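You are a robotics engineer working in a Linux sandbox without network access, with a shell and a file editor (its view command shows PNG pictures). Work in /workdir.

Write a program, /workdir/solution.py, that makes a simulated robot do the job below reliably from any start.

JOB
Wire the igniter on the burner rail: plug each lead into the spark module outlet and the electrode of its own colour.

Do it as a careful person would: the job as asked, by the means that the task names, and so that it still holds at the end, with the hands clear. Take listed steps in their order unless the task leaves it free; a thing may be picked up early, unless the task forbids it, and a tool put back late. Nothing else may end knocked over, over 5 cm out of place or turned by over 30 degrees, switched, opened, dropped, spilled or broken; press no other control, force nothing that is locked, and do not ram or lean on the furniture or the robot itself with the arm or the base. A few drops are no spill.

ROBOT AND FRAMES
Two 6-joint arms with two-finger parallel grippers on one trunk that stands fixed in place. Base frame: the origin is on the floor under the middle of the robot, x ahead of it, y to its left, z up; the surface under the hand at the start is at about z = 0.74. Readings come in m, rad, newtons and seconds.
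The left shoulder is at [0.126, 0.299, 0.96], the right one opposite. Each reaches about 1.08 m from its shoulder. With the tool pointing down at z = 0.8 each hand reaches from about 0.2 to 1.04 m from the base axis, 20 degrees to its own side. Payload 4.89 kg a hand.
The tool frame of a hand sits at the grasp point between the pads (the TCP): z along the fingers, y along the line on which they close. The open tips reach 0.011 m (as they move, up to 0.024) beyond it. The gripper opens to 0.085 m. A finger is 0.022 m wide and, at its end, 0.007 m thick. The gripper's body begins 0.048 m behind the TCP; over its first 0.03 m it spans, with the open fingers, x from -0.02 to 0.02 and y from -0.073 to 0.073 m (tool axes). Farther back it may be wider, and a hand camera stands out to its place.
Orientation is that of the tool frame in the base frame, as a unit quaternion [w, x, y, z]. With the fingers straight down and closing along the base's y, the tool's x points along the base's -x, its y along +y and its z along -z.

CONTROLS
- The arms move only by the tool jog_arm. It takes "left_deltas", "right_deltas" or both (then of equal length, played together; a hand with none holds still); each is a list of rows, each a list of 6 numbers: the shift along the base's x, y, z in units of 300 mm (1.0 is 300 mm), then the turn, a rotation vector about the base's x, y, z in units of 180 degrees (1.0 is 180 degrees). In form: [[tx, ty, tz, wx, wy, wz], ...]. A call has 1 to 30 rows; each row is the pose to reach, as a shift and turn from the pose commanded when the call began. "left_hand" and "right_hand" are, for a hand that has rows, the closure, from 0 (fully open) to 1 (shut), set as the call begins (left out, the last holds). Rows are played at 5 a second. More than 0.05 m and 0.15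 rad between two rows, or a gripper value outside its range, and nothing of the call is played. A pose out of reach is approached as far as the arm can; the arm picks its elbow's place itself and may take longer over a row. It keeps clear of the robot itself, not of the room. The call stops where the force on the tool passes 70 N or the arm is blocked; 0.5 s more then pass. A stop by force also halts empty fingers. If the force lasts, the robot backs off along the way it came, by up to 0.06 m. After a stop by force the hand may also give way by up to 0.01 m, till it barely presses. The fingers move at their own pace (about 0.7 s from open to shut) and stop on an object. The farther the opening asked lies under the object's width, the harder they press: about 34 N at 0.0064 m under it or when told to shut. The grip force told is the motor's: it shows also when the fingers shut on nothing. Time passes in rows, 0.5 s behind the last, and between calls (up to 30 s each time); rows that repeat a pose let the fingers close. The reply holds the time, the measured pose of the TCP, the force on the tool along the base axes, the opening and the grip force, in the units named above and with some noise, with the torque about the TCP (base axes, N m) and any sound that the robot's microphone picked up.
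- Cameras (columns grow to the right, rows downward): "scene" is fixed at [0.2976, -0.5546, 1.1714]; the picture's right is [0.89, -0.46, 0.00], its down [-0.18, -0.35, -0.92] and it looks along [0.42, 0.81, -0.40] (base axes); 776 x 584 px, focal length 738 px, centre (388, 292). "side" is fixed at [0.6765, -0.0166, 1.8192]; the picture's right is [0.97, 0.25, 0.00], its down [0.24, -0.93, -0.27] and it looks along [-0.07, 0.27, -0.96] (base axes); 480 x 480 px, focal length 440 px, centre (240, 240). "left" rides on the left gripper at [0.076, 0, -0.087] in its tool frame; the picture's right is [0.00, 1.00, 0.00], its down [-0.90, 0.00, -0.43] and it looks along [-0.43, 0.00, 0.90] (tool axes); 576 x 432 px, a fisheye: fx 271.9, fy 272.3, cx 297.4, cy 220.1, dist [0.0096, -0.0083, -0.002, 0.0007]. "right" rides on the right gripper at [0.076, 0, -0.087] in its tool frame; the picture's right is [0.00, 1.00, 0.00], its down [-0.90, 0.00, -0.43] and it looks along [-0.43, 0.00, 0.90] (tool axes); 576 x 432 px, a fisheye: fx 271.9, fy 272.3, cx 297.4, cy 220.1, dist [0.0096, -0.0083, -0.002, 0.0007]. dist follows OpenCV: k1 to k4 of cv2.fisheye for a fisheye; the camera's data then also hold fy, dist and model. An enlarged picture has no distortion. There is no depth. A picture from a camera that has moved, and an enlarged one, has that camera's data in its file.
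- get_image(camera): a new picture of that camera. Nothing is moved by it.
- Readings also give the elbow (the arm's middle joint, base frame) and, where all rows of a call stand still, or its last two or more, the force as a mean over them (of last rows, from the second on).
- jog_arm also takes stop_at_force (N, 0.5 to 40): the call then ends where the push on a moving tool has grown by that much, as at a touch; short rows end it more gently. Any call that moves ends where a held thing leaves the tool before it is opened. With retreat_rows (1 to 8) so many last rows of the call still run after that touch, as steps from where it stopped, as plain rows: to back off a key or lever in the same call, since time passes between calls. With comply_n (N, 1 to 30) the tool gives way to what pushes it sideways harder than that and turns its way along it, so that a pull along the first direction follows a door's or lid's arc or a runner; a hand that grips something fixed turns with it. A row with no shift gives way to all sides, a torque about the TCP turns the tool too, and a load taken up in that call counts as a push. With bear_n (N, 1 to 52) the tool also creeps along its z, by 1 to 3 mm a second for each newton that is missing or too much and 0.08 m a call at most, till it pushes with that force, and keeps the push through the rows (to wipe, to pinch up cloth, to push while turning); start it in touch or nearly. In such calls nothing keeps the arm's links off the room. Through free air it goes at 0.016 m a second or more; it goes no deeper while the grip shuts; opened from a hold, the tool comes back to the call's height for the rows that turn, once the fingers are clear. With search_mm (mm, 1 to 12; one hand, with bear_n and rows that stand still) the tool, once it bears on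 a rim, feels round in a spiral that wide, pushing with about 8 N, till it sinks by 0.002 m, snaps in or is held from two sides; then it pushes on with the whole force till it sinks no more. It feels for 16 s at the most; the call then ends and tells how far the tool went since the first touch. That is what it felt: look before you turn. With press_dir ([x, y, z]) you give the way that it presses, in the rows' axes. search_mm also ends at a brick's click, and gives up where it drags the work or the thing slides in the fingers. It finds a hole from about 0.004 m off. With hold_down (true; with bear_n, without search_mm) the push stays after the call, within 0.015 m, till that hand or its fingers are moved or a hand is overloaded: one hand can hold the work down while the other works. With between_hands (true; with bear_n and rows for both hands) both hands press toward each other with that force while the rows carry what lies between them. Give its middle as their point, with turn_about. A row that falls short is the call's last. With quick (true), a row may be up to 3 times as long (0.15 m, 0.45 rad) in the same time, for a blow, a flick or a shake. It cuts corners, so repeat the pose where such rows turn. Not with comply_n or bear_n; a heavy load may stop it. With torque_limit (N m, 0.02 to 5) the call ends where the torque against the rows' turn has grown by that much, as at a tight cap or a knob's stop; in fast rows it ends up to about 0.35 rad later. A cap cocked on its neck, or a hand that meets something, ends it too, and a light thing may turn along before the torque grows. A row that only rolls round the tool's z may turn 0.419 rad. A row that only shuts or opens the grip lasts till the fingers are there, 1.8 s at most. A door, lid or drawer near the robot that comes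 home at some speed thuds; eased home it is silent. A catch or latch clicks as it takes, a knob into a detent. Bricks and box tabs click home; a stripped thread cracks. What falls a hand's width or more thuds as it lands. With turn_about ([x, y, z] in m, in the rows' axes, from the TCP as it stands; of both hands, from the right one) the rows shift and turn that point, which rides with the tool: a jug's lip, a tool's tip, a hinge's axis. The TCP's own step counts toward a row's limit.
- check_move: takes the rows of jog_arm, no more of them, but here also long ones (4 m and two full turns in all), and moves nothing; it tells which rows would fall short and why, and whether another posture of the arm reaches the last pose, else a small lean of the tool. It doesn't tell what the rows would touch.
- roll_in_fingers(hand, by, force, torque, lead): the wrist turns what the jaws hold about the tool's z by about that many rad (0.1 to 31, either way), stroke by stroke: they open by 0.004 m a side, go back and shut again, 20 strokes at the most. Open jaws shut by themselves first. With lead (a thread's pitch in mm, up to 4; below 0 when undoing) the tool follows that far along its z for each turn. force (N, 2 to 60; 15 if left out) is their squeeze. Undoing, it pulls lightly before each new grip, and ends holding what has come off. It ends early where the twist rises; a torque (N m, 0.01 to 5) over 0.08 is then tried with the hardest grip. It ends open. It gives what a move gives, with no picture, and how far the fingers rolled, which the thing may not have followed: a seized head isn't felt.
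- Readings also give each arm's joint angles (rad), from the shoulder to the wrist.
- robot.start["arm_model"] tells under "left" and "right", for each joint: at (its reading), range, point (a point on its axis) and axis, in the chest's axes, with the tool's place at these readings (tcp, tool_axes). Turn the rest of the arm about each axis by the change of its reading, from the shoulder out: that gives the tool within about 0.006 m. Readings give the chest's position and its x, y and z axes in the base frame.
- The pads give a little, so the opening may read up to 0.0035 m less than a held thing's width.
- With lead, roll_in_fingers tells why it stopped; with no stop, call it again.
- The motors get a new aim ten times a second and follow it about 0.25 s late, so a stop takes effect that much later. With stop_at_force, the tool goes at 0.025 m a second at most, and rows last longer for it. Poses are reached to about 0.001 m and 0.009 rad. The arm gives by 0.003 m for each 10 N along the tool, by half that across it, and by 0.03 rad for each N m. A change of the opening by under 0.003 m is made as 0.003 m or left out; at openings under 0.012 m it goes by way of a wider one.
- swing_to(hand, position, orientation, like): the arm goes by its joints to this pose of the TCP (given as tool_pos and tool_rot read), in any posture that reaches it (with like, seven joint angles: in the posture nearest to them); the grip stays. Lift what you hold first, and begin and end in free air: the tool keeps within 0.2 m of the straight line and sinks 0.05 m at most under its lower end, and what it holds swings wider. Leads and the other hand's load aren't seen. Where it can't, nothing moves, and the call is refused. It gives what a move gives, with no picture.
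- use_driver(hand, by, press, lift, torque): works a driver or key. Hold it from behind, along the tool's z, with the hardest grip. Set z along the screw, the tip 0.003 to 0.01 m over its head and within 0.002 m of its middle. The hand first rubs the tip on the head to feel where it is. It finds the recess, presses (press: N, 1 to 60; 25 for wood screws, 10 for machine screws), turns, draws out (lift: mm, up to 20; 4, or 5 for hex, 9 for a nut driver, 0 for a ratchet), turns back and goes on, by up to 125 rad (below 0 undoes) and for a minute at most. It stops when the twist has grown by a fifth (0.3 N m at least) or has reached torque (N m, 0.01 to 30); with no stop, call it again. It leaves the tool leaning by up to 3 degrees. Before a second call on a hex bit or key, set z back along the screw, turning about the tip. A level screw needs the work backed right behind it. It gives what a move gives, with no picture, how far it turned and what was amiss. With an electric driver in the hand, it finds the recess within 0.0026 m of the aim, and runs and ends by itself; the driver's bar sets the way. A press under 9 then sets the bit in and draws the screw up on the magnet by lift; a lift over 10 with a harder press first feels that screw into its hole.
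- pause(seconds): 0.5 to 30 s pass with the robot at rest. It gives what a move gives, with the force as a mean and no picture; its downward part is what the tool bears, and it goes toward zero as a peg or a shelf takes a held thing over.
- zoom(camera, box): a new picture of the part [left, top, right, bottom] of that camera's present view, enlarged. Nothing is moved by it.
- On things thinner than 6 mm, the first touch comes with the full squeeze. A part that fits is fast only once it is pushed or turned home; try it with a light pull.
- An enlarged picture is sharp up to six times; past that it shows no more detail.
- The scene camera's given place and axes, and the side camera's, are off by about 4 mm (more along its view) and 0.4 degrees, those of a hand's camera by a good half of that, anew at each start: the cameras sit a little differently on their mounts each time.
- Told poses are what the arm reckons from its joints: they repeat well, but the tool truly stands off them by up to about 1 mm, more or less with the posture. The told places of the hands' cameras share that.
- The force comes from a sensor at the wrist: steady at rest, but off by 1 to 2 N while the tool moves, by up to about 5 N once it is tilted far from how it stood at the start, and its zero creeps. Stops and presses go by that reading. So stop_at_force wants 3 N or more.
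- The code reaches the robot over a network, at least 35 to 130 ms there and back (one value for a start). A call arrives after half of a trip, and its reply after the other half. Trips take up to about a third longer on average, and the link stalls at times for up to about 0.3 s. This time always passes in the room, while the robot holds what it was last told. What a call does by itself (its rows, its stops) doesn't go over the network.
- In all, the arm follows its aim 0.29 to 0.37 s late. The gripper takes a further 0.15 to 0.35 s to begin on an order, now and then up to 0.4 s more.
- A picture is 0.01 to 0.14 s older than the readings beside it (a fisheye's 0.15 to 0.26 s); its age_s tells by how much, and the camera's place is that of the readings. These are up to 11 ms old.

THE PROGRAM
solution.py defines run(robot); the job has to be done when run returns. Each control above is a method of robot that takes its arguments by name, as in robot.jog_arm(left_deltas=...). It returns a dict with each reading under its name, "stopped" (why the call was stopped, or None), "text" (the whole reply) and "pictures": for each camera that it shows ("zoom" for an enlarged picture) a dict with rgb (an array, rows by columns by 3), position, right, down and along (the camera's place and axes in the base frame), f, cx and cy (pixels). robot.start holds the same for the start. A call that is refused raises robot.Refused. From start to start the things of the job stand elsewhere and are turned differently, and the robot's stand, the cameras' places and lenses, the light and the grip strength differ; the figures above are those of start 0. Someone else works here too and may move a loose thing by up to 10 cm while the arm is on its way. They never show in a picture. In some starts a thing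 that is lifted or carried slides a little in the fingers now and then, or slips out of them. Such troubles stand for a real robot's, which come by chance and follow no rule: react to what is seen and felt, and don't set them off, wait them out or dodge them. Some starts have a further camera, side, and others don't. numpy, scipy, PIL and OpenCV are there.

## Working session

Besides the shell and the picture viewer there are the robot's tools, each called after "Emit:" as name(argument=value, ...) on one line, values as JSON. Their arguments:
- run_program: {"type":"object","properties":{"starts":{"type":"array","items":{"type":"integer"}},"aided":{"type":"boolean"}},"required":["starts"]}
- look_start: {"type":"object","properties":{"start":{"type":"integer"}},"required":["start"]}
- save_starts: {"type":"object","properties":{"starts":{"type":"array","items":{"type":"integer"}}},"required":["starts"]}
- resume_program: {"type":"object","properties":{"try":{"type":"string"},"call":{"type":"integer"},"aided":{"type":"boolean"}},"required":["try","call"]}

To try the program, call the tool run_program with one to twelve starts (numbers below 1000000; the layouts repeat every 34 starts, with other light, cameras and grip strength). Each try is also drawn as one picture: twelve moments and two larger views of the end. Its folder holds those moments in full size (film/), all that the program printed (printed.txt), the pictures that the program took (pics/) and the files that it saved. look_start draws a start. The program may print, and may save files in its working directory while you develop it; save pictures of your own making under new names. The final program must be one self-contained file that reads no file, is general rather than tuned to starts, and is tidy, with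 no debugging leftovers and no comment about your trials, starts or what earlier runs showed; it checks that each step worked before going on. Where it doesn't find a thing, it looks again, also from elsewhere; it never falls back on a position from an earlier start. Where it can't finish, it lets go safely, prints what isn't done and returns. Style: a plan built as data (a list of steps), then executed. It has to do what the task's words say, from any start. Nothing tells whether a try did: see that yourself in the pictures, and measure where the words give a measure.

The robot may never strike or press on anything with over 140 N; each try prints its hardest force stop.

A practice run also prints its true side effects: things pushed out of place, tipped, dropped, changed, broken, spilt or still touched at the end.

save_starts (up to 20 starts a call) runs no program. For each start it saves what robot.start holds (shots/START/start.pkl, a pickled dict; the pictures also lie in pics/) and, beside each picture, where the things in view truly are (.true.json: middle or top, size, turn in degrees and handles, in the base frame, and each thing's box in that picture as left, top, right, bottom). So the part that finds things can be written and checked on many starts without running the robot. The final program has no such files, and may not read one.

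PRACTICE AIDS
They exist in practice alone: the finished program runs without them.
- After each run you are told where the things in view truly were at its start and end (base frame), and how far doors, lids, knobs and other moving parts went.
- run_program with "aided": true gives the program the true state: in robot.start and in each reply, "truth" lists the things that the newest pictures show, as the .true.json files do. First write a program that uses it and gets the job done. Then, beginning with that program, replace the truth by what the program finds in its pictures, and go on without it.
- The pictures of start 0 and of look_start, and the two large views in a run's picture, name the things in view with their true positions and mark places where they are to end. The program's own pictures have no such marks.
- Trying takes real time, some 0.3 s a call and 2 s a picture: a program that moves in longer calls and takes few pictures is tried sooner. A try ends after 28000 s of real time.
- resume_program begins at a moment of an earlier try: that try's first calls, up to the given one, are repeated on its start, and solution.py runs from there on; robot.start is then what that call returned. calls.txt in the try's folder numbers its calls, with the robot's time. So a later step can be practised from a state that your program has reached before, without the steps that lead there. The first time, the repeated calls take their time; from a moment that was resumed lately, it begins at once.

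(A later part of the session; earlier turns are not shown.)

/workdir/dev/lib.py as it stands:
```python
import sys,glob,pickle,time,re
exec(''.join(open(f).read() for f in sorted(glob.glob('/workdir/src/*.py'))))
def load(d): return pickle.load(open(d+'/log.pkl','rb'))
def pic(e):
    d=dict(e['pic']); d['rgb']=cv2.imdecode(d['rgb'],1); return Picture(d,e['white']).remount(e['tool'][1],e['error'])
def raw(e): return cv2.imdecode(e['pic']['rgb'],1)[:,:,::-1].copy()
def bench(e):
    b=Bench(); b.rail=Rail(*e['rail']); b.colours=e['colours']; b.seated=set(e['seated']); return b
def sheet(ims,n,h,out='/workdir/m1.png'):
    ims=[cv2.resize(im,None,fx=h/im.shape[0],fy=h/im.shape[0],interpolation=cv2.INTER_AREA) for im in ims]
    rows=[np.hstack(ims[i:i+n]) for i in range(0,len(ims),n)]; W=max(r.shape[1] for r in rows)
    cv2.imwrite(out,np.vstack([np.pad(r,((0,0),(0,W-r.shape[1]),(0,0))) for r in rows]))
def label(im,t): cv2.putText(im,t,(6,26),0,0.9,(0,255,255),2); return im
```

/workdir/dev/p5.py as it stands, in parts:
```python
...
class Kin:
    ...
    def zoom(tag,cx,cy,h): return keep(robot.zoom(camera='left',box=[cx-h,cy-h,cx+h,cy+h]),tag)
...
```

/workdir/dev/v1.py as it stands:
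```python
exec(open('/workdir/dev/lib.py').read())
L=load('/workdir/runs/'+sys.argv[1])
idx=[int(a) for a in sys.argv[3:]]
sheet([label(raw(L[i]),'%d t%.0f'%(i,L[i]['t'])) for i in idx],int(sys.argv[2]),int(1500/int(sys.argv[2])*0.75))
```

View /workdir/runs/033_start323/film.png

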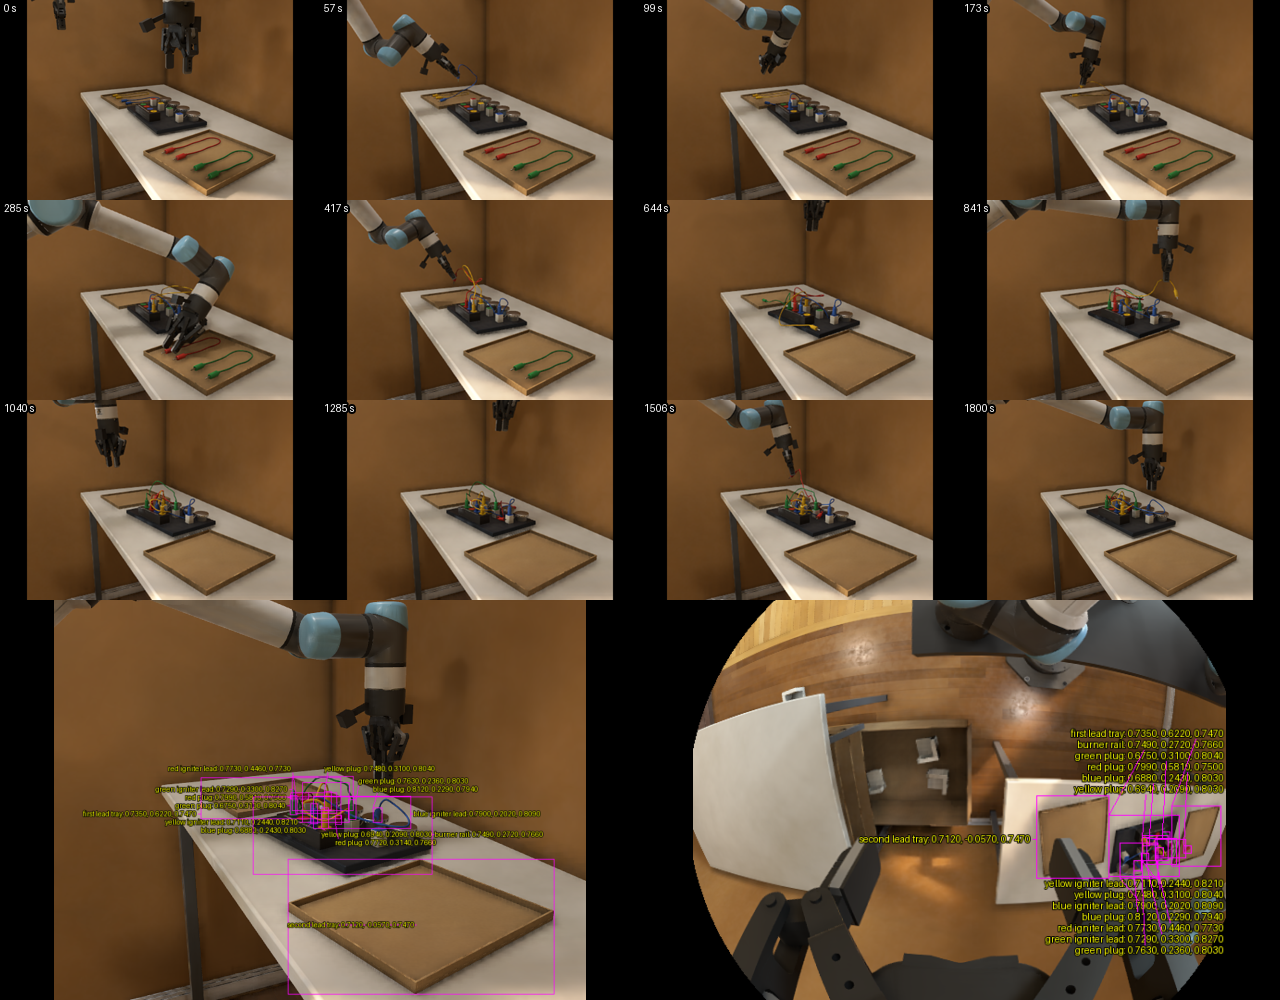

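```bash
cd /workdir && sed -n '238,312p' runs/033_start323/dbg.txt | grep -v -E "best_plug|likeness" | cut -c1-175 | sed "s/{'stop_at_force': \([0-9]*\)}/g\1/"; python - <<'E'
import pickle
L=pickle.load(open('/workdir/runs/033_start323/log.pkl','rb'))
for i,p in enumerate(L):
    if 320<p['t']<650:
        T=p['truth']; r=[t for t in T if t['name']=='burner rail']
        print(i,p['t'],p['tag'][:18],r and (r[0]['centre'],r[0]['yaw']),[(t['name'][0],t['centre']) for t in T if t['name'] in('yellow plug',)],[t['centre'] for t in T if t['name'].startswith('yellow ign')])
E
```

```text
 330.1 > connect [red, electrode] call 163
 330.1 > take [[red, electrode]] call 163
 330.1 > overview [[0.6682, 0.0964, 0.7632], 0.340] call 163
 332.9    fit_plug [[pic38], red] -> [Plug(c=[0.6481, 0.0375, 0.7508] yaw=70 rise=11.5), [1.0]] ERR [0.1, 0.5, -2.2] rise_true 14
 332.9 > measure [red, Plug(c=[0.6481, 0.0375, 0.7508] yaw=70 rise=11.5), pic38] call 166
 336.8    fit_plug [[pic38, pic39], red] -> [Plug(c=[0.6481, 0.0376, 0.7519] yaw=70 rise=14.3), [1.0, 1.0]] ERR [0.1, 0.6, -1.1] rise_true 14
 336.8    choose_grasp [Plug(c=[0.6481, 0.0376, 0.7519] yaw=70 rise=14.3), [red, electrode]] -> Grasp(yaw=70 lean=-30 d=0.0070 o=0.022) 
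 339.8     jog#169 [0.6434, 0.0243, 0.9111] F [1.0, 1.1, 2.0] gap 0.0217 0.1 {} 
 341.6     jog#170 [0.6441, 0.0244, 0.8284] F [0.5, 1.5, 1.8] gap 0.0217 0.1 {} 
 341.6    fit_plug [[pic39, pic40], red] -> [Plug(c=[0.6487, 0.0374, 0.7531] yaw=70 rise=14.1), [1.0, 1.0]] ERR [0.7, 0.4, 0.1] rise_true 14
 341.6    choose_grasp [Plug(c=[0.6487, 0.0374, 0.7531] yaw=70 rise=14.1), [red, electrode]] -> Grasp(yaw=70 lean=-30 d=0.0070 o=0.022) 
 341.6 > pinch [Plug(c=[0.6487, 0.0374, 0.7531] yaw=70 rise=14.1), Grasp(yaw=70 lean=-30 d=0.0070 o=0.022), 0.013] call 171
 342.8     jog#172 [0.6443, 0.0245, 0.8195] F [0.4, 1.4, 2.0] gap 0.0217 0.0 {} 
 345.6     jog#173 [0.6443, 0.024, 0.7696] F [0.9, 1.3, 1.7] gap 0.0217 0.0 g4 
 346.9     jog#174 [0.6443, 0.024, 0.7696] F [0.6, 1.4, 1.6] gap 0.0127 26.9 {} 
 347.9 > plug_in [[red, electrode]] call 175
 347.9    plug_in  -> False 
 347.9 > lay_down [red] call 175
 347.9    resting_pose [red] -> Pose([0.6592, 0.5585, 0.7697] -86 30) 
 353.7     jog#176 [0.6442, 0.0242, 0.9102] F [0.6, 1.1, 1.6] gap 0.0127 26.7 g8 
 375.8     jog#177 [0.6592, 0.5582, 0.9106] F [-1.1, -0.8, -0.6] gap 0.0127 26.4 g8 
 382.4     jog#178 [0.6602, 0.5584, 0.7709] F [-1.1, -0.2, 1.3] gap 0.0127 27.3 g4 STOP row 9 (left hand): force
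 382.4 > let_go [0.040, [0.0, 0.0, 0.05]] call 178
 383.8     jog#179 [0.6602, 0.5583, 0.7709] F [-0.8, -0.5, 0.1] gap 0.0397 0.0 {} 
 387.0     jog#180 [0.6597, 0.5579, 0.8204] F [-0.9, -0.1, -0.6] gap 0.0397 0.2 g6 
 387.0 > take [[red, electrode]] call 180
 387.0 > overview [[0.6611, 0.5466, 0.7519], 0.340] call 180
 391.3     jog#181 [0.6595, 0.5576, 0.9099] F [-1.1, -0.3, -0.7] gap 0.0397 0.1 g8 
 395.1    fit_plug [[pic42], red] -> [Plug(c=[0.6645, 0.5452, 0.7511] yaw=-78 rise=14.9), [1.0]] ERR [0.5, 1.2, -1.9] rise_true 19
 395.1 > measure [red, Plug(c=[0.6645, 0.5452, 0.7511] yaw=-78 rise=14.9), pic42] call 184
 399.0    fit_plug [[pic42, pic43], red] -> [Plug(c=[0.6642, 0.5453, 0.7542] yaw=-78 rise=19.2), [1.0, 1.0]] ERR [0.2, 1.3, 1.2] rise_true 19
 399.0    choose_grasp [Plug(c=[0.6642, 0.5453, 0.7542] yaw=-78 rise=19.2), [red, electrode]] -> Grasp(yaw=-78 lean=45 d=0.0070 o=0.030) 
 401.4     jog#187 [0.6666, 0.5353, 0.9102] F [0.6, 1.2, 0.3] gap 0.0295 0.1 {} 
 402.9     jog#188 [0.6659, 0.5348, 0.8369] F [-0.1, 1.2, 0.9] gap 0.0295 0.0 {} 
 402.9    fit_plug [[pic43, pic44], red] -> [Plug(c=[0.6641, 0.5454, 0.7539] yaw=-78 rise=19.3), [1.0, 0.9464]] ERR [0.1, 1.4, 0.9] rise_true 19
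 402.9    choose_grasp [Plug(c=[0.6641, 0.5454, 0.7539] yaw=-78 rise=19.3), [red, electrode]] -> Grasp(yaw=-78 lean=45 d=0.0070 o=0.030) 
 402.9 > pinch [Plug(c=[0.6641, 0.5454, 0.7539] yaw=-78 rise=19.3), Grasp(yaw=-78 lean=45 d=0.0070 o=0.030), 0.013] call 189
 404.3     jog#190 [0.6661, 0.5351, 0.8266] F [0.1, 1.3, 0.7] gap 0.0295 0.1 {} 
 407.1     jog#191 [0.6661, 0.5352, 0.7762] F [0.3, 0.7, 1.0] gap 0.0295 0.1 g4 
 408.4     jog#192 [0.6661, 0.5352, 0.7762] F [0.2, 0.8, 1.1] gap 0.0127 27.1 {} 
 409.3 > plug_in [[red, electrode]] call 193
 411.5     jog#194 [0.6698, 0.5278, 0.8272] F [0.3, 0.4, 0.2] gap 0.0127 26.9 g8 
 413.2     jog#195 [0.6741, 0.52, 0.849] F [-0.4, 0.3, 0.1] gap 0.0127 27.5 g8 
 414.9     jog#196 [0.6784, 0.5125, 0.8688] F [-0.4, -0.1, -0.3] gap 0.0127 26.6 g8 
 416.5     jog#197 [0.6826, 0.5044, 0.8895] F [-0.3, 0.4, -0.4] gap 0.0127 26.8 g8 
 418.0     jog#198 [0.6853, 0.4987, 0.9058] F [0.3, 1.2, 0.9] gap 0.0127 27.1 g8 
 422.9     jog#199 [0.7299, 0.4153, 0.8952] F [-0.8, 1.1, 0.6] gap 0.0127 27.1 g8 
 422.9 > aim [[red, electrode]] call 199
 422.9    holes [7]
 422.9    shifted_rail [pic45, Rail([0.7423, 0.3012, 0.7926] 0.7)] -> Rail([0.7431, 0.3008, 0.7926] 0.7) 
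 422.9    aim  -> [0.7487, 0.4149, 0.7926] 
 422.9 > check_hold [red] call 200
 422.9    fit_plug [[pic46], red] -> [Plug(c=[0.7489, 0.416, 0.8785] yaw=6 rise=89.6), [1.0]] ERR [-0.1, 1.0, 0.5] rise_true 89
 422.9    hold bite 7.0 -> 6.5 lean 45 -> 45 along 1.0
 424.2     jog#202 [0.7304, 0.4139, 0.895] F [-0.5, 1.2, 0.6] gap 0.0127 26.8 g8 
 427.2     jog#203 [0.73, 0.414, 0.8385] F [0.0, 0.7, 0.6] gap 0.0127 26.5 g5 
 431.2     jog#204 [0.7283, 0.414, 0.8184] F [-1.3, 0.6, 3.6] gap 0.0127 26.8 {'bear_n': 25} sank: [-0.0011, -0.0001, -0.0129] | heard: snap | STOP row 11 (left hand): it sank
 431.2 > push_home [] call 204
 432.5     jog#205 [0.7283, 0.414, 0.8173] F [-0.3, 1.1, 1.4] gap 0.022 0.1 {} 
 433.9     jog#206 [0.7283, 0.414, 0.8174] F [-0.3, 1.0, 1.2] gap 0.0127 26.9 {} 
 436.8     jog#207 [0.7281, 0.4141, 0.8169] F [-1.7, 0.5, 24.9] gap 0.0127 26.8 {'bear_n': 25} 
 438.0     jog#208 [0.7285, 0.414, 0.8175] F [-0.5, 0.7, 4.8] gap 0.0127 26.4 {} 
 438.0 > let_go [0.022, [-0.0684, -0.0006, 0.0885]] call 208
 439.3     jog#209 [0.7285, 0.414, 0.8151] F [-0.3, 0.6, 1.1] gap 0.022 0.1 {} 
 444.9     jog#210 [0.6602, 0.4137, 0.9039] F [0.1, 0.7, 0.6] gap 0.022 0.1 g6 
 444.9    plug_in  -> True 
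 444.9 > connect [green, outlet] call 210
 444.9 > take [[green, outlet]] call 210
 444.9 > overview [[0.6563, 0.0235, 0.7615], 0.340] call 210
37 332.9 overview  ([0.742, 0.3, 0.766], -89.0) [('y', [0.749, 0.338, 0.803]), ('y', [0.678, 0.248, 0.803])] [[0.769, 0.264, 0.838]]
38 332.9 overview  ([0.742, 0.3, 0.766], -89.0) [('y', [0.749, 0.338, 0.803]), ('y', [0.678, 0.248, 0.803])] [[0.769, 0.264, 0.838]]
39 336.8 measure red ([0.742, 0.3, 0.766], -89.0) [('y', [0.749, 0.338, 0.803]), ('y', [0.678, 0.248, 0.803])] [[0.769, 0.264, 0.838]]
40 341.6 measure red ([0.742, 0.3, 0.766], -89.0) [('y', [0.749, 0.338, 0.803]), ('y', [0.678, 0.248, 0.803])] [[0.769, 0.264, 0.838]]
41 395.1 overview  ([0.742, 0.3, 0.766], -89.0) [('y', [0.749, 0.338, 0.803]), ('y', [0.678, 0.248, 0.803])] [[0.69, 0.343, 0.853]]
42 395.1 overview  ([0.742, 0.3, 0.766], -89.0) [('y', [0.749, 0.338, 0.803]), ('y', [0.678, 0.248, 0.803])] [[0.69, 0.343, 0.853]]
43 399.0 measure red ([0.742, 0.3, 0.766], -89.0) [('y', [0.749, 0.338, 0.803]), ('y', [0.678, 0.248, 0.803])] [[0.69, 0.343, 0.853]]
44 402.9 measure red ([0.742, 0.3, 0.766], -89.0) [('y', [0.749, 0.338, 0.803]), ('y', [0.678, 0.248, 0.803])] [[0.69, 0.343, 0.853]]
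45 422.9 aim [red, electrod ([0.742, 0.3, 0.766], -89.0) [('y', [0.749, 0.338, 0.803]), ('y', [0.678, 0.248, 0.803])] [[0.745, 0.294, 0.894]]
46 422.9 check_hold red ([0.742, 0.3, 0.766], -89.0) [('y', [0.749, 0.338, 0.803]), ('y', [0.678, 0.248, 0.803])] [[0.745, 0.294, 0.894]]
47 448.3 overview  ([0.742, 0.3, 0.766], -89.0) [('y', [0.749, 0.338, 0.803]), ('y', [0.677, 0.248, 0.803])] [[0.726, 0.31, 0.898]]
48 448.3 overview  ([0.742, 0.3, 0.766], -89.0) [('y', [0.749, 0.338, 0.803]), ('y', [0.677, 0.248, 0.803])] [[0.726, 0.31, 0.898]]
49 450.8 measure green ([0.742, 0.3, 0.766], -89.0) [('y', [0.749, 0.338, 0.803]), ('y', [0.677, 0.248, 0.803])] [[0.726, 0.31, 0.898]]
50 454.8 measure green ([0.742, 0.3, 0.766], -89.0) [('y', [0.749, 0.338, 0.803]), ('y', [0.677, 0.248, 0.803])] [[0.726, 0.31, 0.898]]
51 486.4 aim [green, outlet ([0.742, 0.3, 0.766], -89.0) [('y', [0.749, 0.338, 0.803]), ('y', [0.677, 0.248, 0.803])] [[0.729, 0.31, 0.896]]
52 486.4 check_hold green ([0.742, 0.3, 0.766], -89.0) [('y', [0.749, 0.338, 0.803]), ('y', [0.677, 0.248, 0.803])] [[0.729, 0.31, 0.896]]
53 515.4 overview  ([0.742, 0.3, 0.766], -89.0) [('y', [0.749, 0.338, 0.803]), ('y', [0.678, 0.248, 0.803])] [[0.742, 0.305, 0.89]]
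54 515.4 overview  ([0.742, 0.3, 0.766], -89.0) [('y', [0.749, 0.338, 0.803]), ('y', [0.678, 0.248, 0.803])] [[0.742, 0.305, 0.89]]
55 519.5 measure green ([0.742, 0.3, 0.766], -89.0) [('y', [0.749, 0.338, 0.803]), ('y', [0.678, 0.248, 0.803])] [[0.742, 0.305, 0.89]]
56 523.7 measure green ([0.742, 0.3, 0.766], -89.0) [('y', [0.749, 0.338, 0.803]), ('y', [0.678, 0.248, 0.803])] [[0.742, 0.305, 0.89]]
57 544.4 aim [green, electr ([0.742, 0.3, 0.766], -89.0) [('y', [0.749, 0.338, 0.803]), ('y', [0.678, 0.248, 0.803])] [[0.727, 0.309, 0.898]]
58 544.4 check_hold green ([0.742, 0.3, 0.766], -89.0) [('y', [0.749, 0.338, 0.803]), ('y', [0.678, 0.248, 0.803])] [[0.727, 0.309, 0.898]]
59 582.3 overview  ([0.755, 0.257, 0.766], -76.0) [('y', [0.752, 0.295, 0.804]), ('y', [0.705, 0.127, 0.767])] [[0.665, 0.235, 0.813]]
60 582.3 overview  ([0.755, 0.257, 0.766], -76.0) [('y', [0.752, 0.295, 0.804]), ('y', [0.703, 0.126, 0.767])] [[0.665, 0.239, 0.805]]
61 582.3 overview  ([0.755, 0.257, 0.766], -76.0) [('y', [0.752, 0.295, 0.804]), ('y', [0.702, 0.126, 0.767])] [[0.664, 0.24, 0.803]]
62 585.5 measure green ([0.755, 0.257, 0.766], -76.0) [('y', [0.752, 0.295, 0.804]), ('y', [0.701, 0.126, 0.767])] [[0.666, 0.242, 0.797]]
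63 589.5 measure green ([0.755, 0.257, 0.766], -76.0) [('y', [0.752, 0.295, 0.804]), ('y', [0.701, 0.126, 0.767])] [[0.666, 0.242, 0.797]]
64 606.8 aim [green, electr ([0.755, 0.257, 0.766], -76.0) [('y', [0.752, 0.296, 0.804]), ('y', [0.7, 0.125, 0.767])] [[0.667, 0.243, 0.793]]
65 644.4 overview  ([0.755, 0.257, 0.766], -76.0) [('y', [0.752, 0.296, 0.804]), ('y', [0.7, 0.125, 0.767])] [[0.667, 0.243, 0.793]]
66 648.1 rail_views  ([0.755, 0.257, 0.766], -76.0) [('y', [0.752, 0.296, 0.804]), ('y', [0.7, 0.125, 0.767])] [[0.667, 0.243, 0.793]]
```

```bash
cd /workdir && sed -n '354,405p' runs/033_start323/dbg.txt | grep -v -E "best_plug|likeness|choose" | cut -c1-165 | sed "s/{'stop_at_force': \([0-9]*\)}/g\1/"; python dev/v1.py 033_start323 4 37 41 45 47 53 57 58 59
```

```text
 509.7 > connect [green, electrode] call 239
 509.7 > take [[green, electrode]] call 239
 509.7 > overview [[0.6808, -0.0578, 0.7602], 0.340] call 239
 511.9     jog#240 [0.569, 0.3484, 0.9103] F [-0.2, 1.0, 0.9] gap 0.0217 0.0 g8 
 515.4    fit_plug [[pic54], green] -> [Plug(c=[0.6921, 0.0907, 0.7501] yaw=82 rise=8.0), [1.0]] ERR [1.1, 3.7, -5.9] rise_true 1
 515.4 > measure [green, Plug(c=[0.6921, 0.0907, 0.7501] yaw=82 rise=8.0), pic54] call 243
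 519.5    fit_plug [[pic54, pic55], green] -> [Plug(c=[0.6916, 0.0884, 0.7556] yaw=82 rise=1.4), [1.0, 1.0]] ERR [0.6, 1.4, -0.4] rise_true 1
 522.1     jog#246 [0.694, 0.1043, 0.911] F [-1.1, -0.3, -0.5] gap 0.0295 0.1 {} 
 523.7     jog#247 [0.6938, 0.1047, 0.8345] F [-1.5, -0.4, -0.5] gap 0.0295 0.0 {} 
 523.7    fit_plug [[pic55, pic56], green] -> [Plug(c=[0.6922, 0.0881, 0.7567] yaw=82 rise=1.3), [1.0, 1.0]] ERR [1.2, 1.1, 0.7] rise_true 1
 523.7 > pinch [Plug(c=[0.6922, 0.0881, 0.7567] yaw=82 rise=1.3), Grasp(yaw=82 lean=40 d=0.0070 o=0.030), 0.013] call 248
 525.1     jog#249 [0.6947, 0.1042, 0.8253] F [-1.0, -0.9, -0.3] gap 0.0295 0.0 {} 
 527.8     jog#250 [0.695, 0.1042, 0.7754] F [-1.1, -0.7, -0.7] gap 0.0295 0.1 g4 
 529.3     jog#251 [0.695, 0.1042, 0.7754] F [-1.1, -0.5, -0.3] gap 0.0133 26.9 {} 
 530.3 > plug_in [[green, electrode]] call 252
 532.5     jog#253 [0.6975, 0.1127, 0.8263] F [-1.1, -0.9, -1.4] gap 0.0133 26.4 g8 
 534.3     jog#254 [0.7006, 0.1236, 0.8504] F [-0.5, -0.8, -0.5] gap 0.0133 26.6 g8 
 536.1     jog#255 [0.7043, 0.1335, 0.8748] F [-0.5, -0.2, -0.2] gap 0.0133 26.9 g8 
 537.9     jog#256 [0.708, 0.1443, 0.8979] F [0.6, 1.4, 0.9] gap 0.0133 27.0 g8 
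 538.9     jog#257 [0.7086, 0.1468, 0.9053] F [0.3, 0.8, 1.2] gap 0.0133 26.7 g8 
 544.4     jog#258 [0.7408, 0.2473, 0.8948] F [0.5, 0.5, 1.7] gap 0.0133 27.1 g8 
 544.4 > aim [[green, electrode]] call 258
 544.4    holes []
 544.4    aim  -> [0.7498, 0.2633, 0.7926] 
 544.4 > check_hold [green] call 259
 544.4    fit_plug [[pic58], green] -> [Plug(c=[0.751, 0.2649, 0.8773] yaw=5 rise=87.9), [1.0]] ERR [1.0, 1.9, 0.3] rise_true 88
 544.4    hold bite 7.0 -> 6.0 lean 40 -> 39 along -0.2
 544.4    plug_in  -> False 
 544.4 > lay_down [green] call 260
 544.4    resting_pose [green] -> Pose([0.6783, 0.573, 0.77] -90 -39) 
 546.2     jog#261 [0.741, 0.2473, 0.9101] F [0.4, 1.3, 1.5] gap 0.0133 26.3 g8 
 549.2     jog#262 [0.7301, 0.3013, 0.9102] F [0.0, 0.1, 0.4] gap 0.0133 27.0 g8 
 552.1     jog#263 [0.7194, 0.356, 0.9102] F [-0.5, 0.2, 0.4] gap 0.0133 27.3 g8 
 555.1     jog#264 [0.7096, 0.4094, 0.9096] F [0.5, -2.7, -1.4] gap 0.0133 26.9 g8 
 556.7     jog#265 [0.7082, 0.422, 0.9087] F [1.8, -4.0, -2.5] gap 0.0133 26.4 g8 STOP row 2 (left hand): force
 560.9     jog#266 [0.7037, 0.3382, 0.9103] F [-0.5, 0.4, -0.2] gap 0.0133 26.7 g8 
 565.0     jog#267 [0.7003, 0.2537, 0.9109] F [-0.9, 0.0, -1.1] gap 0.0133 27.5 g8 
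 568.3     jog#268 [0.6971, 0.1989, 0.9082] F [-2.2, 2.7, -3.4] gap 0.0133 27.0 g8 STOP row 4 (left hand): force
 572.8     jog#269 [0.697, 0.199, 0.8224] F [-2.0, 1.2, 0.7] gap 0.0133 26.8 g4 STOP row 5 (left hand): force
 572.8 > let_go [0.030, [0.0, 0.0, 0.05]] call 269
 574.1     jog#270 [0.6972, 0.1988, 0.8222] F [-1.5, 1.4, 0.3] gap 0.0301 0.0 {} 
 577.3     jog#271 [0.6968, 0.1986, 0.8722] F [-0.8, 0.2, -1.2] gap 0.0295 0.0 g6 
 577.3 > take [[green, electrode]] call 271
 577.3 > overview [[0.6914, 0.1912, 0.8006], 0.340] call 271
 579.6     jog#272 [0.6967, 0.1996, 0.9087] F [-2.4, 3.7, -4.7] gap 0.0304 0.0 g8 
 582.3     jog#273 [0.7311, 0.1901, 1.0451] F [-0.2, -0.2, -0.6] gap 0.0301 0.1 {} heard: pop, thud
```

View /workdir/m1.png

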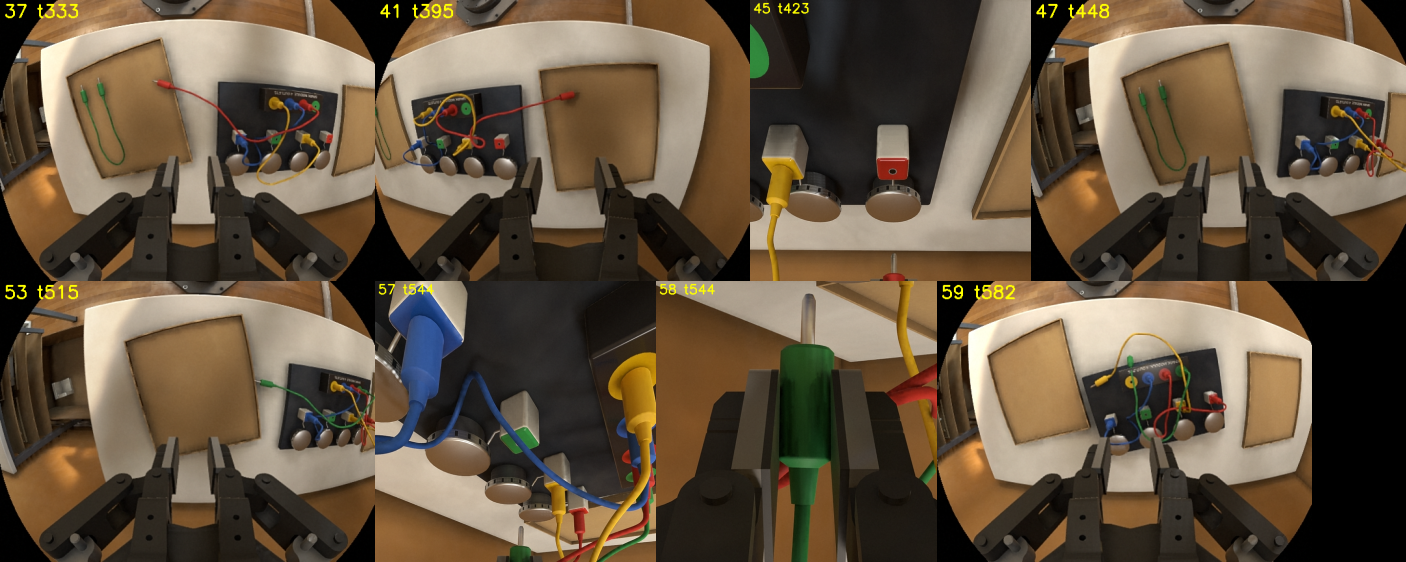

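```bash
cd /workdir && cat > dev/probe.py <<'E'
import numpy as np, cv2
def look(robot,p):
    for cam in ('scene','side'):
        try: d=robot.get_image(camera=cam)['pictures'][cam]
        except robot.Refused: continue
        l=np.array([d['right'],d['down'],d['along']])@(p-d['position']); u,v=d['cx']+d['f']*l[0]/l[2],d['cy']+d['f']*l[1]/l[2]
        h=d['f']*0.17/l[2]; H,W=d['rgb'].shape[:2]
        try: robot.zoom(camera=cam,box=[int(max(u-h,0)),int(max(v-h,0)),int(min(u+h,W)),int(min(v+h,H))])
        except robot.Refused as e: print(e)
def run(robot):
    print([l for l in robot.start.get('text','').split('\n') if l.startswith(('left_tool','left_ft','left_finger','heard','stopped'))])
    robot.get_image(camera='left')
    look(robot,np.array(robot.start['left_tool_pos']))
E
cp dev/probe.py solution.py
```

```text
(no output)
```

Emit:
resume_program(try="033_start323", call=261)

```text
start 323: the program ran to its end; ended at 547 s after 5 calls; force stops 0; side effects: ig green lead b is still touched; picture: runs/034_start323/film.png
truly, at the start (base frame, m): yellow igniter lead middle [0.76, 0.682, 0.746]; yellow plug middle [0.652, 0.694, 0.75], turned -84.0 degrees; yellow plug middle [0.657, 0.646, 0.75], turned -84.0 degrees; blue igniter lead middle [0.773, 0.567, 0.746]; blue plug middle [0.665, 0.579, 0.75], turned -84.0 degrees; blue plug middle [0.67, 0.531, 0.75], turned -84.0 degrees; red igniter lead middle [0.73, 0.011, 0.746]; red plug middle [0.621, 0.01, 0.75], turned -77.0 degrees; red plug middle [0.632, -0.036, 0.75], turned -77.0 degrees; green igniter lead middle [0.756, -0.102, 0.746]; green plug middle [0.647, -0.103, 0.75], turned -77.0 degrees; green plug middle [0.658, -0.149, 0.75], turned -77.0 degrees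; second lead tray middle [0.711, -0.053, 0.747], turned -77.0 degrees; burner rail middle [0.742, 0.3, 0.766], turned -89.0 degrees
truly, at the end (base frame, m): yellow igniter lead middle [0.727, 0.309, 0.898]; yellow plug middle [0.749, 0.338, 0.803], turned -127.0 degrees; yellow plug middle [0.678, 0.248, 0.803], turned -94.0 degrees; blue igniter lead middle [0.753, 0.229, 0.812]; blue plug middle [0.75, 0.186, 0.803], turned -135.0 degrees; blue plug middle [0.677, 0.282, 0.803], turned -91.0 degrees; red igniter lead middle [0.736, 0.326, 0.867]; red plug middle [0.677, 0.316, 0.803], turned -89.0 degrees; red plug middle [0.748, 0.414, 0.803], turned -63.0 degrees; green igniter lead middle [0.752, 0.339, 0.915]; green plug middle [0.676, 0.35, 0.803], turned -94.0 degrees; green plug middle [0.75, 0.263, 0.892], turned -43.0 degrees; burner rail middle [0.742, 0.3, 0.766], turned -89.0 degrees; second lead tray middle [0.711, -0.053, 0.747], turned -77.0 degrees; first lead tray middle [0.734, 0.622, 0.747], turned -84.0 degrees
['left_tool_pos: [0.7409, 0.2473, 0.9102]', 'left_tool_rot: [0.365, -0.46, 0.78, 0.215]', 'left_ft_force: [0.4, 1.3, 1.5]', 'left_finger_gap: 0.0133']
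```

Emit:
resume_program(try="033_start323", call=265)

```text
start 323: the program ran to its end; ended at 557 s after 5 calls; force stops 0; side effects: ig green lead b is still touched; ig yellow lead is still touched; picture: runs/035_start323/film.png
truly, at the start (base frame, m): yellow igniter lead middle [0.76, 0.682, 0.746]; yellow plug middle [0.652, 0.694, 0.75], turned -84.0 degrees; yellow plug middle [0.657, 0.646, 0.75], turned -84.0 degrees; blue igniter lead middle [0.773, 0.567, 0.746]; blue plug middle [0.665, 0.579, 0.75], turned -84.0 degrees; blue plug middle [0.67, 0.531, 0.75], turned -84.0 degrees; red igniter lead middle [0.73, 0.011, 0.746]; red plug middle [0.621, 0.01, 0.75], turned -77.0 degrees; red plug middle [0.632, -0.036, 0.75], turned -77.0 degrees; green igniter lead middle [0.756, -0.102, 0.746]; green plug middle [0.647, -0.103, 0.75], turned -77.0 degrees; green plug middle [0.658, -0.149, 0.75], turned -77.0 degrees; second lead tray middle [0.711, -0.053, 0.747], turned -77.0 degrees; burner rail middle [0.742, 0.3, 0.766], turned -89.0 degrees
truly, at the end (base frame, m): yellow igniter lead middle [0.703, 0.357, 0.867]; yellow plug middle [0.747, 0.341, 0.803], turned -126.0 degrees; yellow plug middle [0.677, 0.25, 0.803], turned -94.0 degrees; blue igniter lead middle [0.752, 0.23, 0.812]; blue plug middle [0.75, 0.187, 0.803], turned -135.0 degrees; blue plug middle [0.677, 0.283, 0.803], turned -91.0 degrees; red igniter lead middle [0.739, 0.326, 0.833]; red plug middle [0.676, 0.317, 0.803], turned -89.0 degrees; red plug middle [0.747, 0.415, 0.803], turned -63.0 degrees; green igniter lead middle [0.761, 0.37, 0.857]; green plug middle [0.676, 0.351, 0.803], turned -94.0 degrees; green plug middle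 [0.708, 0.422, 0.883], turned -121.0 degrees; burner rail middle [0.742, 0.301, 0.766], turned -89.0 degrees; first lead tray middle [0.734, 0.622, 0.747], turned -84.0 degrees
['left_tool_pos: [0.708, 0.422, 0.9086]', 'left_tool_rot: [0.017, 0.184, 0.983, -0.008]', 'left_ft_force: [1.8, -4.0, -2.5]', 'left_finger_gap: 0.0133', "stopped in row 2 (left hand): the force on the tool changed by as much as was asked; the commanded pose now lies on the row's line, as far along as the tool got"]
```

Emit:
resume_program(try="033_start323", call=271)

```text
start 323: the program ran to its end; ended at 580 s after 5 calls; force stops 0; side effects: ig yellow lead is still touched; picture: runs/036_start323/film.png
truly, at the start (base frame, m): yellow igniter lead middle [0.76, 0.682, 0.746]; yellow plug middle [0.652, 0.694, 0.75], turned -84.0 degrees; yellow plug middle [0.657, 0.646, 0.75], turned -84.0 degrees; blue igniter lead middle [0.773, 0.567, 0.746]; blue plug middle [0.665, 0.579, 0.75], turned -84.0 degrees; blue plug middle [0.67, 0.531, 0.75], turned -84.0 degrees; red igniter lead middle [0.73, 0.011, 0.746]; red plug middle [0.621, 0.01, 0.75], turned -77.0 degrees; red plug middle [0.632, -0.036, 0.75], turned -77.0 degrees; green igniter lead middle [0.756, -0.102, 0.746]; green plug middle [0.647, -0.103, 0.75], turned -77.0 degrees; green plug middle [0.658, -0.149, 0.75], turned -77.0 degrees; second lead tray middle [0.711, -0.053, 0.747], turned -77.0 degrees; burner rail middle [0.742, 0.3, 0.766], turned -89.0 degrees
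truly, at the end (base frame, m): yellow igniter lead middle [0.696, 0.254, 0.874]; yellow plug middle [0.748, 0.337, 0.803], turned -123.0 degrees; yellow plug middle [0.678, 0.248, 0.803], turned -97.0 degrees; blue igniter lead middle [0.753, 0.229, 0.812]; blue plug middle [0.75, 0.186, 0.803], turned -135.0 degrees; blue plug middle [0.677, 0.282, 0.803], turned -91.0 degrees; red igniter lead middle [0.74, 0.324, 0.839]; red plug middle [0.677, 0.316, 0.803], turned -89.0 degrees; red plug middle [0.748, 0.414, 0.803], turned -63.0 degrees; green igniter lead middle [0.73, 0.271, 0.863]; green plug middle [0.677, 0.35, 0.803], turned -94.0 degrees; green plug middle [0.672, 0.2, 0.785], turned -69.0 degrees; burner rail middle [0.742, 0.3, 0.766], turned -89.0 degrees; second lead tray middle [0.711, -0.053, 0.747], turned -77.0 degrees; first lead tray middle [0.734, 0.622, 0.747], turned -84.0 degrees
['left_tool_pos: [0.6887, 0.2112, 0.8812]', 'left_tool_rot: [-0.287, -0.326, 0.876, -0.212]', 'left_ft_force: [0.4, 1.1, -3.2]', 'left_finger_gap: 0.0291']
```

```bash
cd /workdir && cat build.sh && wc -l src/*.py && cat src/a_head.py src/e_arm.py
```

```text
#!/bin/sh
cd /workdir
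if [ "$1" = final ]; then cat src/*.py > solution.py; else cat src/*.py dev/hook.py > solution.py; fi
python -m py_compile solution.py && wc -l solution.py
   82 src/a_head.py
  100 src/b_picture.py
  147 src/c_rail.py
  179 src/d_plug.py
  175 src/e_arm.py
  148 src/f_bench.py
  467 src/g_job.py
 1298 total
"""Wire the igniter: plug each lead into the outlet and the electrode of its colour.

The left hand does the work and looks with its own camera. A lying plug is taken with the
fingers leaning back over its cord, so that a quarter turn of the wrist stands it on its pin.
"""
from contextlib import suppress
from dataclasses import dataclass
from functools import cache, cached_property
from itertools import permutations, product

import cv2
import numpy as np
from scipy import ndimage
from scipy.optimize import least_squares
from scipy.spatial.transform import Rotation

COLOURS = ("red", "green", "blue", "yellow")
UP = np.array([0.0, 0.0, 1.0])
TABLE_HEIGHT = 0.74

# The rail in its own axes: x from the outlets to the burners, z up from the sockets' mouths.
SOCKET_HEIGHT = 0.0525
SOCKETS = np.array([[-0.065, 0.034 * k, 0.0] for k in (-1.5, -0.5, 0.5, 1.5)]
                   + [[0.007, 0.076 * k, 0.0] for k in (-1.5, -0.5, 0.5, 1.5)])
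ROWS = {"outlet": (0, 1, 2, 3), "electrode": (4, 5, 6, 7)}
HOLE_RADIUS = 0.003
RAIL_PARTS = ([((0.0, 0.0, -0.0445), (0.2, 0.31, 0.016)), ((-0.07, 0.0, -0.02), (0.046, 0.142, 0.04))]
              + [((x, y, -0.02), (width, width, 0.04)) for x, width in ((0.007, 0.02), (0.06, 0.05))
                 for y in SOCKETS[4:, 1]])
TRAY_SIZE, TRAY_RIM, TRAY_WALL, TRAY_FLOOR = (0.24, 0.27), 0.014, 0.004, 0.004

# A plug's outline as (distance behind the body's front face, radius) for its three parts.
PIN_LENGTH, BODY_LENGTH, BODY_RADIUS, CORD_RADIUS = 0.014, 0.027, 0.0065, 0.0018
PIN = ((-0.014, 0.0008), (-0.0125, 0.0018), (0.0, 0.0018))
BODY = ((0.0, 0.0052), (0.0011, 0.0065), (0.026, 0.0065), (0.028, 0.0035))
SLEEVE = ((0.028, 0.0035), (0.036, 0.00255))
COLOURED = 0.29

# The gripper: its pads' half width, and how far their tips reach past the TCP when nearly shut.
FULL_OPENING, PAD, FINGERTIP = 0.085, 0.011, 0.0237
WIDE, OPENINGS = 0.04, (0.03, 0.022)
GRASP_DEPTHS = (0.007, 0.006, 0.005, 0.0035)
FIRM_BITE = 0.004  # least depth of a grasp that can push a plug home
CORD_GRASPS = ((0.008, 0.002), (0.005, 0.001), (0.003, 0.0))  # depth and room, from the surest on
LEANS = np.radians((45, 50, 40, 35, 30, 25, 20, 10, 0, -15, -30))
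SIDE_TURNS = (0.0, 0.35, -0.35, 0.7, -0.7, 1.05, -1.05)

CRUISE = 0.17  # height over the table at which the TCP passes over all cords
HOVER = 0.06  # height of a carried pin over the sockets
GIVE = 0.00045  # how far the commanded pose sinks under the true one for each newton of a press
TOUCH = 0.001  # how far into a floor the fingertips may aim, as they stop at a touch
WALL_MARGIN = 0.04
CORD_REACH = 0.26  # farthest that a plug is laid from its lead's other end
FREE_SHIFT = 0.22  # farthest that a plug is moved to lay it down, if it drags the other plug along
ATTEMPTS, TIME_LIMIT = 7, 2400.0
PARKING = np.array([0.33, -0.42, 1.33])


def unit(v):
    return v / np.maximum(np.linalg.norm(v, axis=-1, keepdims=True), 1e-12)


def turn(vector):
    return Rotation.from_rotvec(vector).as_matrix()


def yawed(angle):
    return turn([0.0, 0.0, angle])


def heading(angle):
    return np.array([np.cos(angle), np.sin(angle), 0.0])


def wrapped(angle):
    return (angle + np.pi) % (2 * np.pi) - np.pi


def grid(*axes):
    return np.stack(np.meshgrid(*axes, indexing="ij"), -1)




# ---------------------------------------------------------------- the arm

class Trouble(Exception):
    """A step did not work out."""


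class Stuck(Trouble):
    """It is no use to try the step again at once."""


class Misfit(Trouble):
    """Things at the rail are not as they were thought to be."""


@dataclass
class Pose:
    """A place of the TCP. The fingers lean by pitch from straight down towards the heading yaw."""
    position: np.ndarray
    yaw: float
    pitch: float

    @cached_property
    def axes(self):
        return yawed(self.yaw) @ turn([0.0, -self.pitch, 0.0]) * [-1.0, 1.0, -1.0]

    def shifted(self, shift):
        return Pose(self.position + shift, self.yaw, self.pitch)

    def at_height(self, z):
        return self.shifted((z - self.position[2]) * UP)

    def blend(self, goal, share):
        return Pose(self.position + share * (goal.position - self.position),
                    self.yaw + share * (goal.yaw - self.yaw), self.pitch + share * (goal.pitch - self.pitch))

    def way_to(self, goal, step=0.04, angle=0.13):
        turning = np.hypot(goal.yaw - self.yaw, goal.pitch - self.pitch)
        count = int(max(np.linalg.norm(goal.position - self.position) / step, turning / angle)) + 1
        return [self.blend(goal, k / count) for k in range(1, count + 1)]

    def to_base(self, plug):
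        return Plug(self.position + self.axes @ plug.front, self.axes @ plug.axis)

    def to_tool(self, plug):
        return Plug((plug.front - self.position) @ self.axes, plug.axis @ self.axes)


class Arm:
    def __init__(self, robot, side):
        self.robot, self.side, self.reply = robot, side, robot.start
        model = robot.start["arm_model"][side]
        chest, chest_axes = np.array(robot.start["chest position"]), np.array(robot.start["chest axes"])
        self.turning = [k for k, (low, high) in enumerate(model["range"]) if high > low]
        self.zero, self.limits, points, axes = (np.array(model[key])[self.turning]
                                                for key in ("at", "range", "point", "axis"))
        self.points = chest + np.r_[points, [model["tcp"]]] @ chest_axes
        self.joint_axes = unit(axes @ chest_axes)
        self.tool_axes = (np.array(model["tool_axes"]) @ chest_axes).T
        self.trust_readings()

    def reading(self, name):
        return np.array(self.reply[f"{self.side}_{name}"])

    @property
    def measured(self):
        return self.reading("tool_pos"), Rotation.from_quat(np.roll(self.reading("tool_rot"), -1)).as_matrix()

    @property
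    def gap(self):
        return float(self.reading("finger_gap"))

    def trust_readings(self):
        position, self.axes = self.measured
        yaw = np.arctan2(-self.axes[0, 1], self.axes[1, 1])
        self.pose = self.unwound(Pose(position, yaw, np.arctan2(-self.axes[2, 0], -self.axes[2, 2])))

    def unwound(self, pose):
        """The same pose with its yaw within half a turn of the arm's own bearing."""
        x, y, _ = pose.position - self.points[1]
        bearing = np.arctan2(y, x)
        return Pose(pose.position, bearing + wrapped(pose.yaw - bearing), pose.pitch)

    def chain(self, angles):
        """The joints' points with the TCP, the joints' axes and the tool's axes."""
        total, points, axes = np.eye(3), [self.points[0]], []
        turns = turn(self.joint_axes * (angles - self.zero)[:, None])
        for axis, link, own in zip(self.joint_axes, np.diff(self.points, axis=0), turns):
            axes.append(total @ axis)
            total = total @ own
            points.append(points[-1] + total @ link)
        return np.array(points), np.array(axes), total @ self.tool_axes

    def joints_at(self, goal):
        """Where the joints are once the arm has gone to a pose, or None if it is out of easy reach."""
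        angles = self.reading("joint angles")[self.turning]
        way = self.pose.way_to(self.unwound(goal), 0.06, 0.25)
        for pose in way + way[-1:] * 6:
            points, axes, tool_axes = self.chain(angles)
            miss = np.r_[pose.position - points[-1], 0.3 * Rotation.from_matrix(pose.axes @ tool_axes.T).as_rotvec()]
            slopes = np.c_[np.cross(axes, points[-1] - points[:-1]), 0.3 * axes].T
            change = np.linalg.solve(slopes.T @ slopes + 1e-4 * np.eye(len(angles)), slopes.T @ miss)
            angles = np.clip(angles + np.clip(change, -0.4, 0.4), *(self.limits + [0.05, -0.05]).T)
        return points if np.linalg.norm(miss) < 0.0005 and angles[2] > 0.3 else None

    def jog(self, rows, opening=None, **options):
        if opening is not None:
            options[f"{self.side}_hand"] = 1 - opening / FULL_OPENING
        self.reply = self.robot.jog_arm(**{f"{self.side}_deltas": np.array(rows).tolist()}, **options)
        return not self.reply["stopped"]

    def move(self, goal, opening=None, guard=None, rest=0, step=0.04):
        """Go straight to a pose and stay for rest rows. False if a push of guard N or the like stops it."""
        way = self.pose.way_to(self.unwound(goal), step)
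        way += way[-1:] * rest
        options = {"stop_at_force": guard} if guard else {}
        # The force reading drifts as the tool tilts, so a guarded tilt is made in short calls.
        count = 4 if guard and abs(goal.pitch - self.pose.pitch) > 0.5 else 22
        for first in range(0, len(way), count):
            part = way[first:first + count]
            rows = [np.r_[(pose.position - self.pose.position) / 0.3,
                          Rotation.from_matrix(pose.axes @ self.axes.T).as_rotvec() / np.pi] for pose in part]
            if not self.jog(rows, opening, **options):
                self.trust_readings()
                return False
            self.pose, self.axes = part[-1], part[-1].axes
        if np.linalg.norm(self.measured[0] - self.pose.position) > (0.002 if rest else 0.015):
            self.trust_readings()
        return True

    def grip(self, opening):
        self.jog(np.zeros((1, 6)), opening)

    def press(self, force, **options):
        """Press straight down and ease off again. Tells whether something snapped in."""
        before = self.reading("ft_force")[2]
        self.jog(np.zeros((11, 6)), bear_n=force, press_dir=[0, 0, -1], **options)
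        snapped, load = "heard: snap" in self.reply["text"], self.reading("ft_force")[2] - before
        if not self.reply["stopped"]:
            self.jog([[0, 0, GIVE * max(load, 0) / 0.3, 0, 0, 0]] * 2)
        self.trust_readings()
        return snapped


class Eye:
    """The camera on an arm's hand."""

    def __init__(self, arm):
        self.arm, self.white, self.error = arm, None, np.zeros(6)
        self.lens = Picture(arm.robot.start["pictures"][arm.side])
        position, axes = arm.measured
        self.lens.position, self.lens.axes = (self.lens.position - position) @ axes, self.lens.axes @ axes

    def viewpoint(self, target, distance, yaw, pitch, aside=0.0):
        """The pose that shows a point just clear of the fingers, aside of them by that slope."""
        pose = Pose(target, yaw, pitch)
        return pose.shifted(-pose.axes @ (self.lens.position + distance * unit(np.array([-0.18, aside, 1.0]))))

    def develop(self, data):
        if self.white is None:
            self.white = table_white(data["rgb"])
        return Picture(data, self.white).remount(self.arm.measured[1], self.error)

    def whole(self):
        return self.develop(self.arm.robot.get_image(camera=self.arm.side)["pictures"][self.arm.side])

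    def close(self, target, radius):
        """An enlarged picture of what lies within a radius of a point."""
        position, axes = self.arm.measured
        local = (target - position) @ axes
        half = np.clip(self.lens.focal[0] * np.arctan(radius / np.linalg.norm(local - self.lens.position)), 48, 150)
        middle = np.clip(self.lens.project(local), half, np.array(self.lens.rgb.shape[1::-1]) - half)
        box = [int(edge) for edge in np.r_[middle - half, middle + half]]
        return self.develop(self.arm.robot.zoom(camera=self.arm.side, box=box)["pictures"]["zoom"])
```

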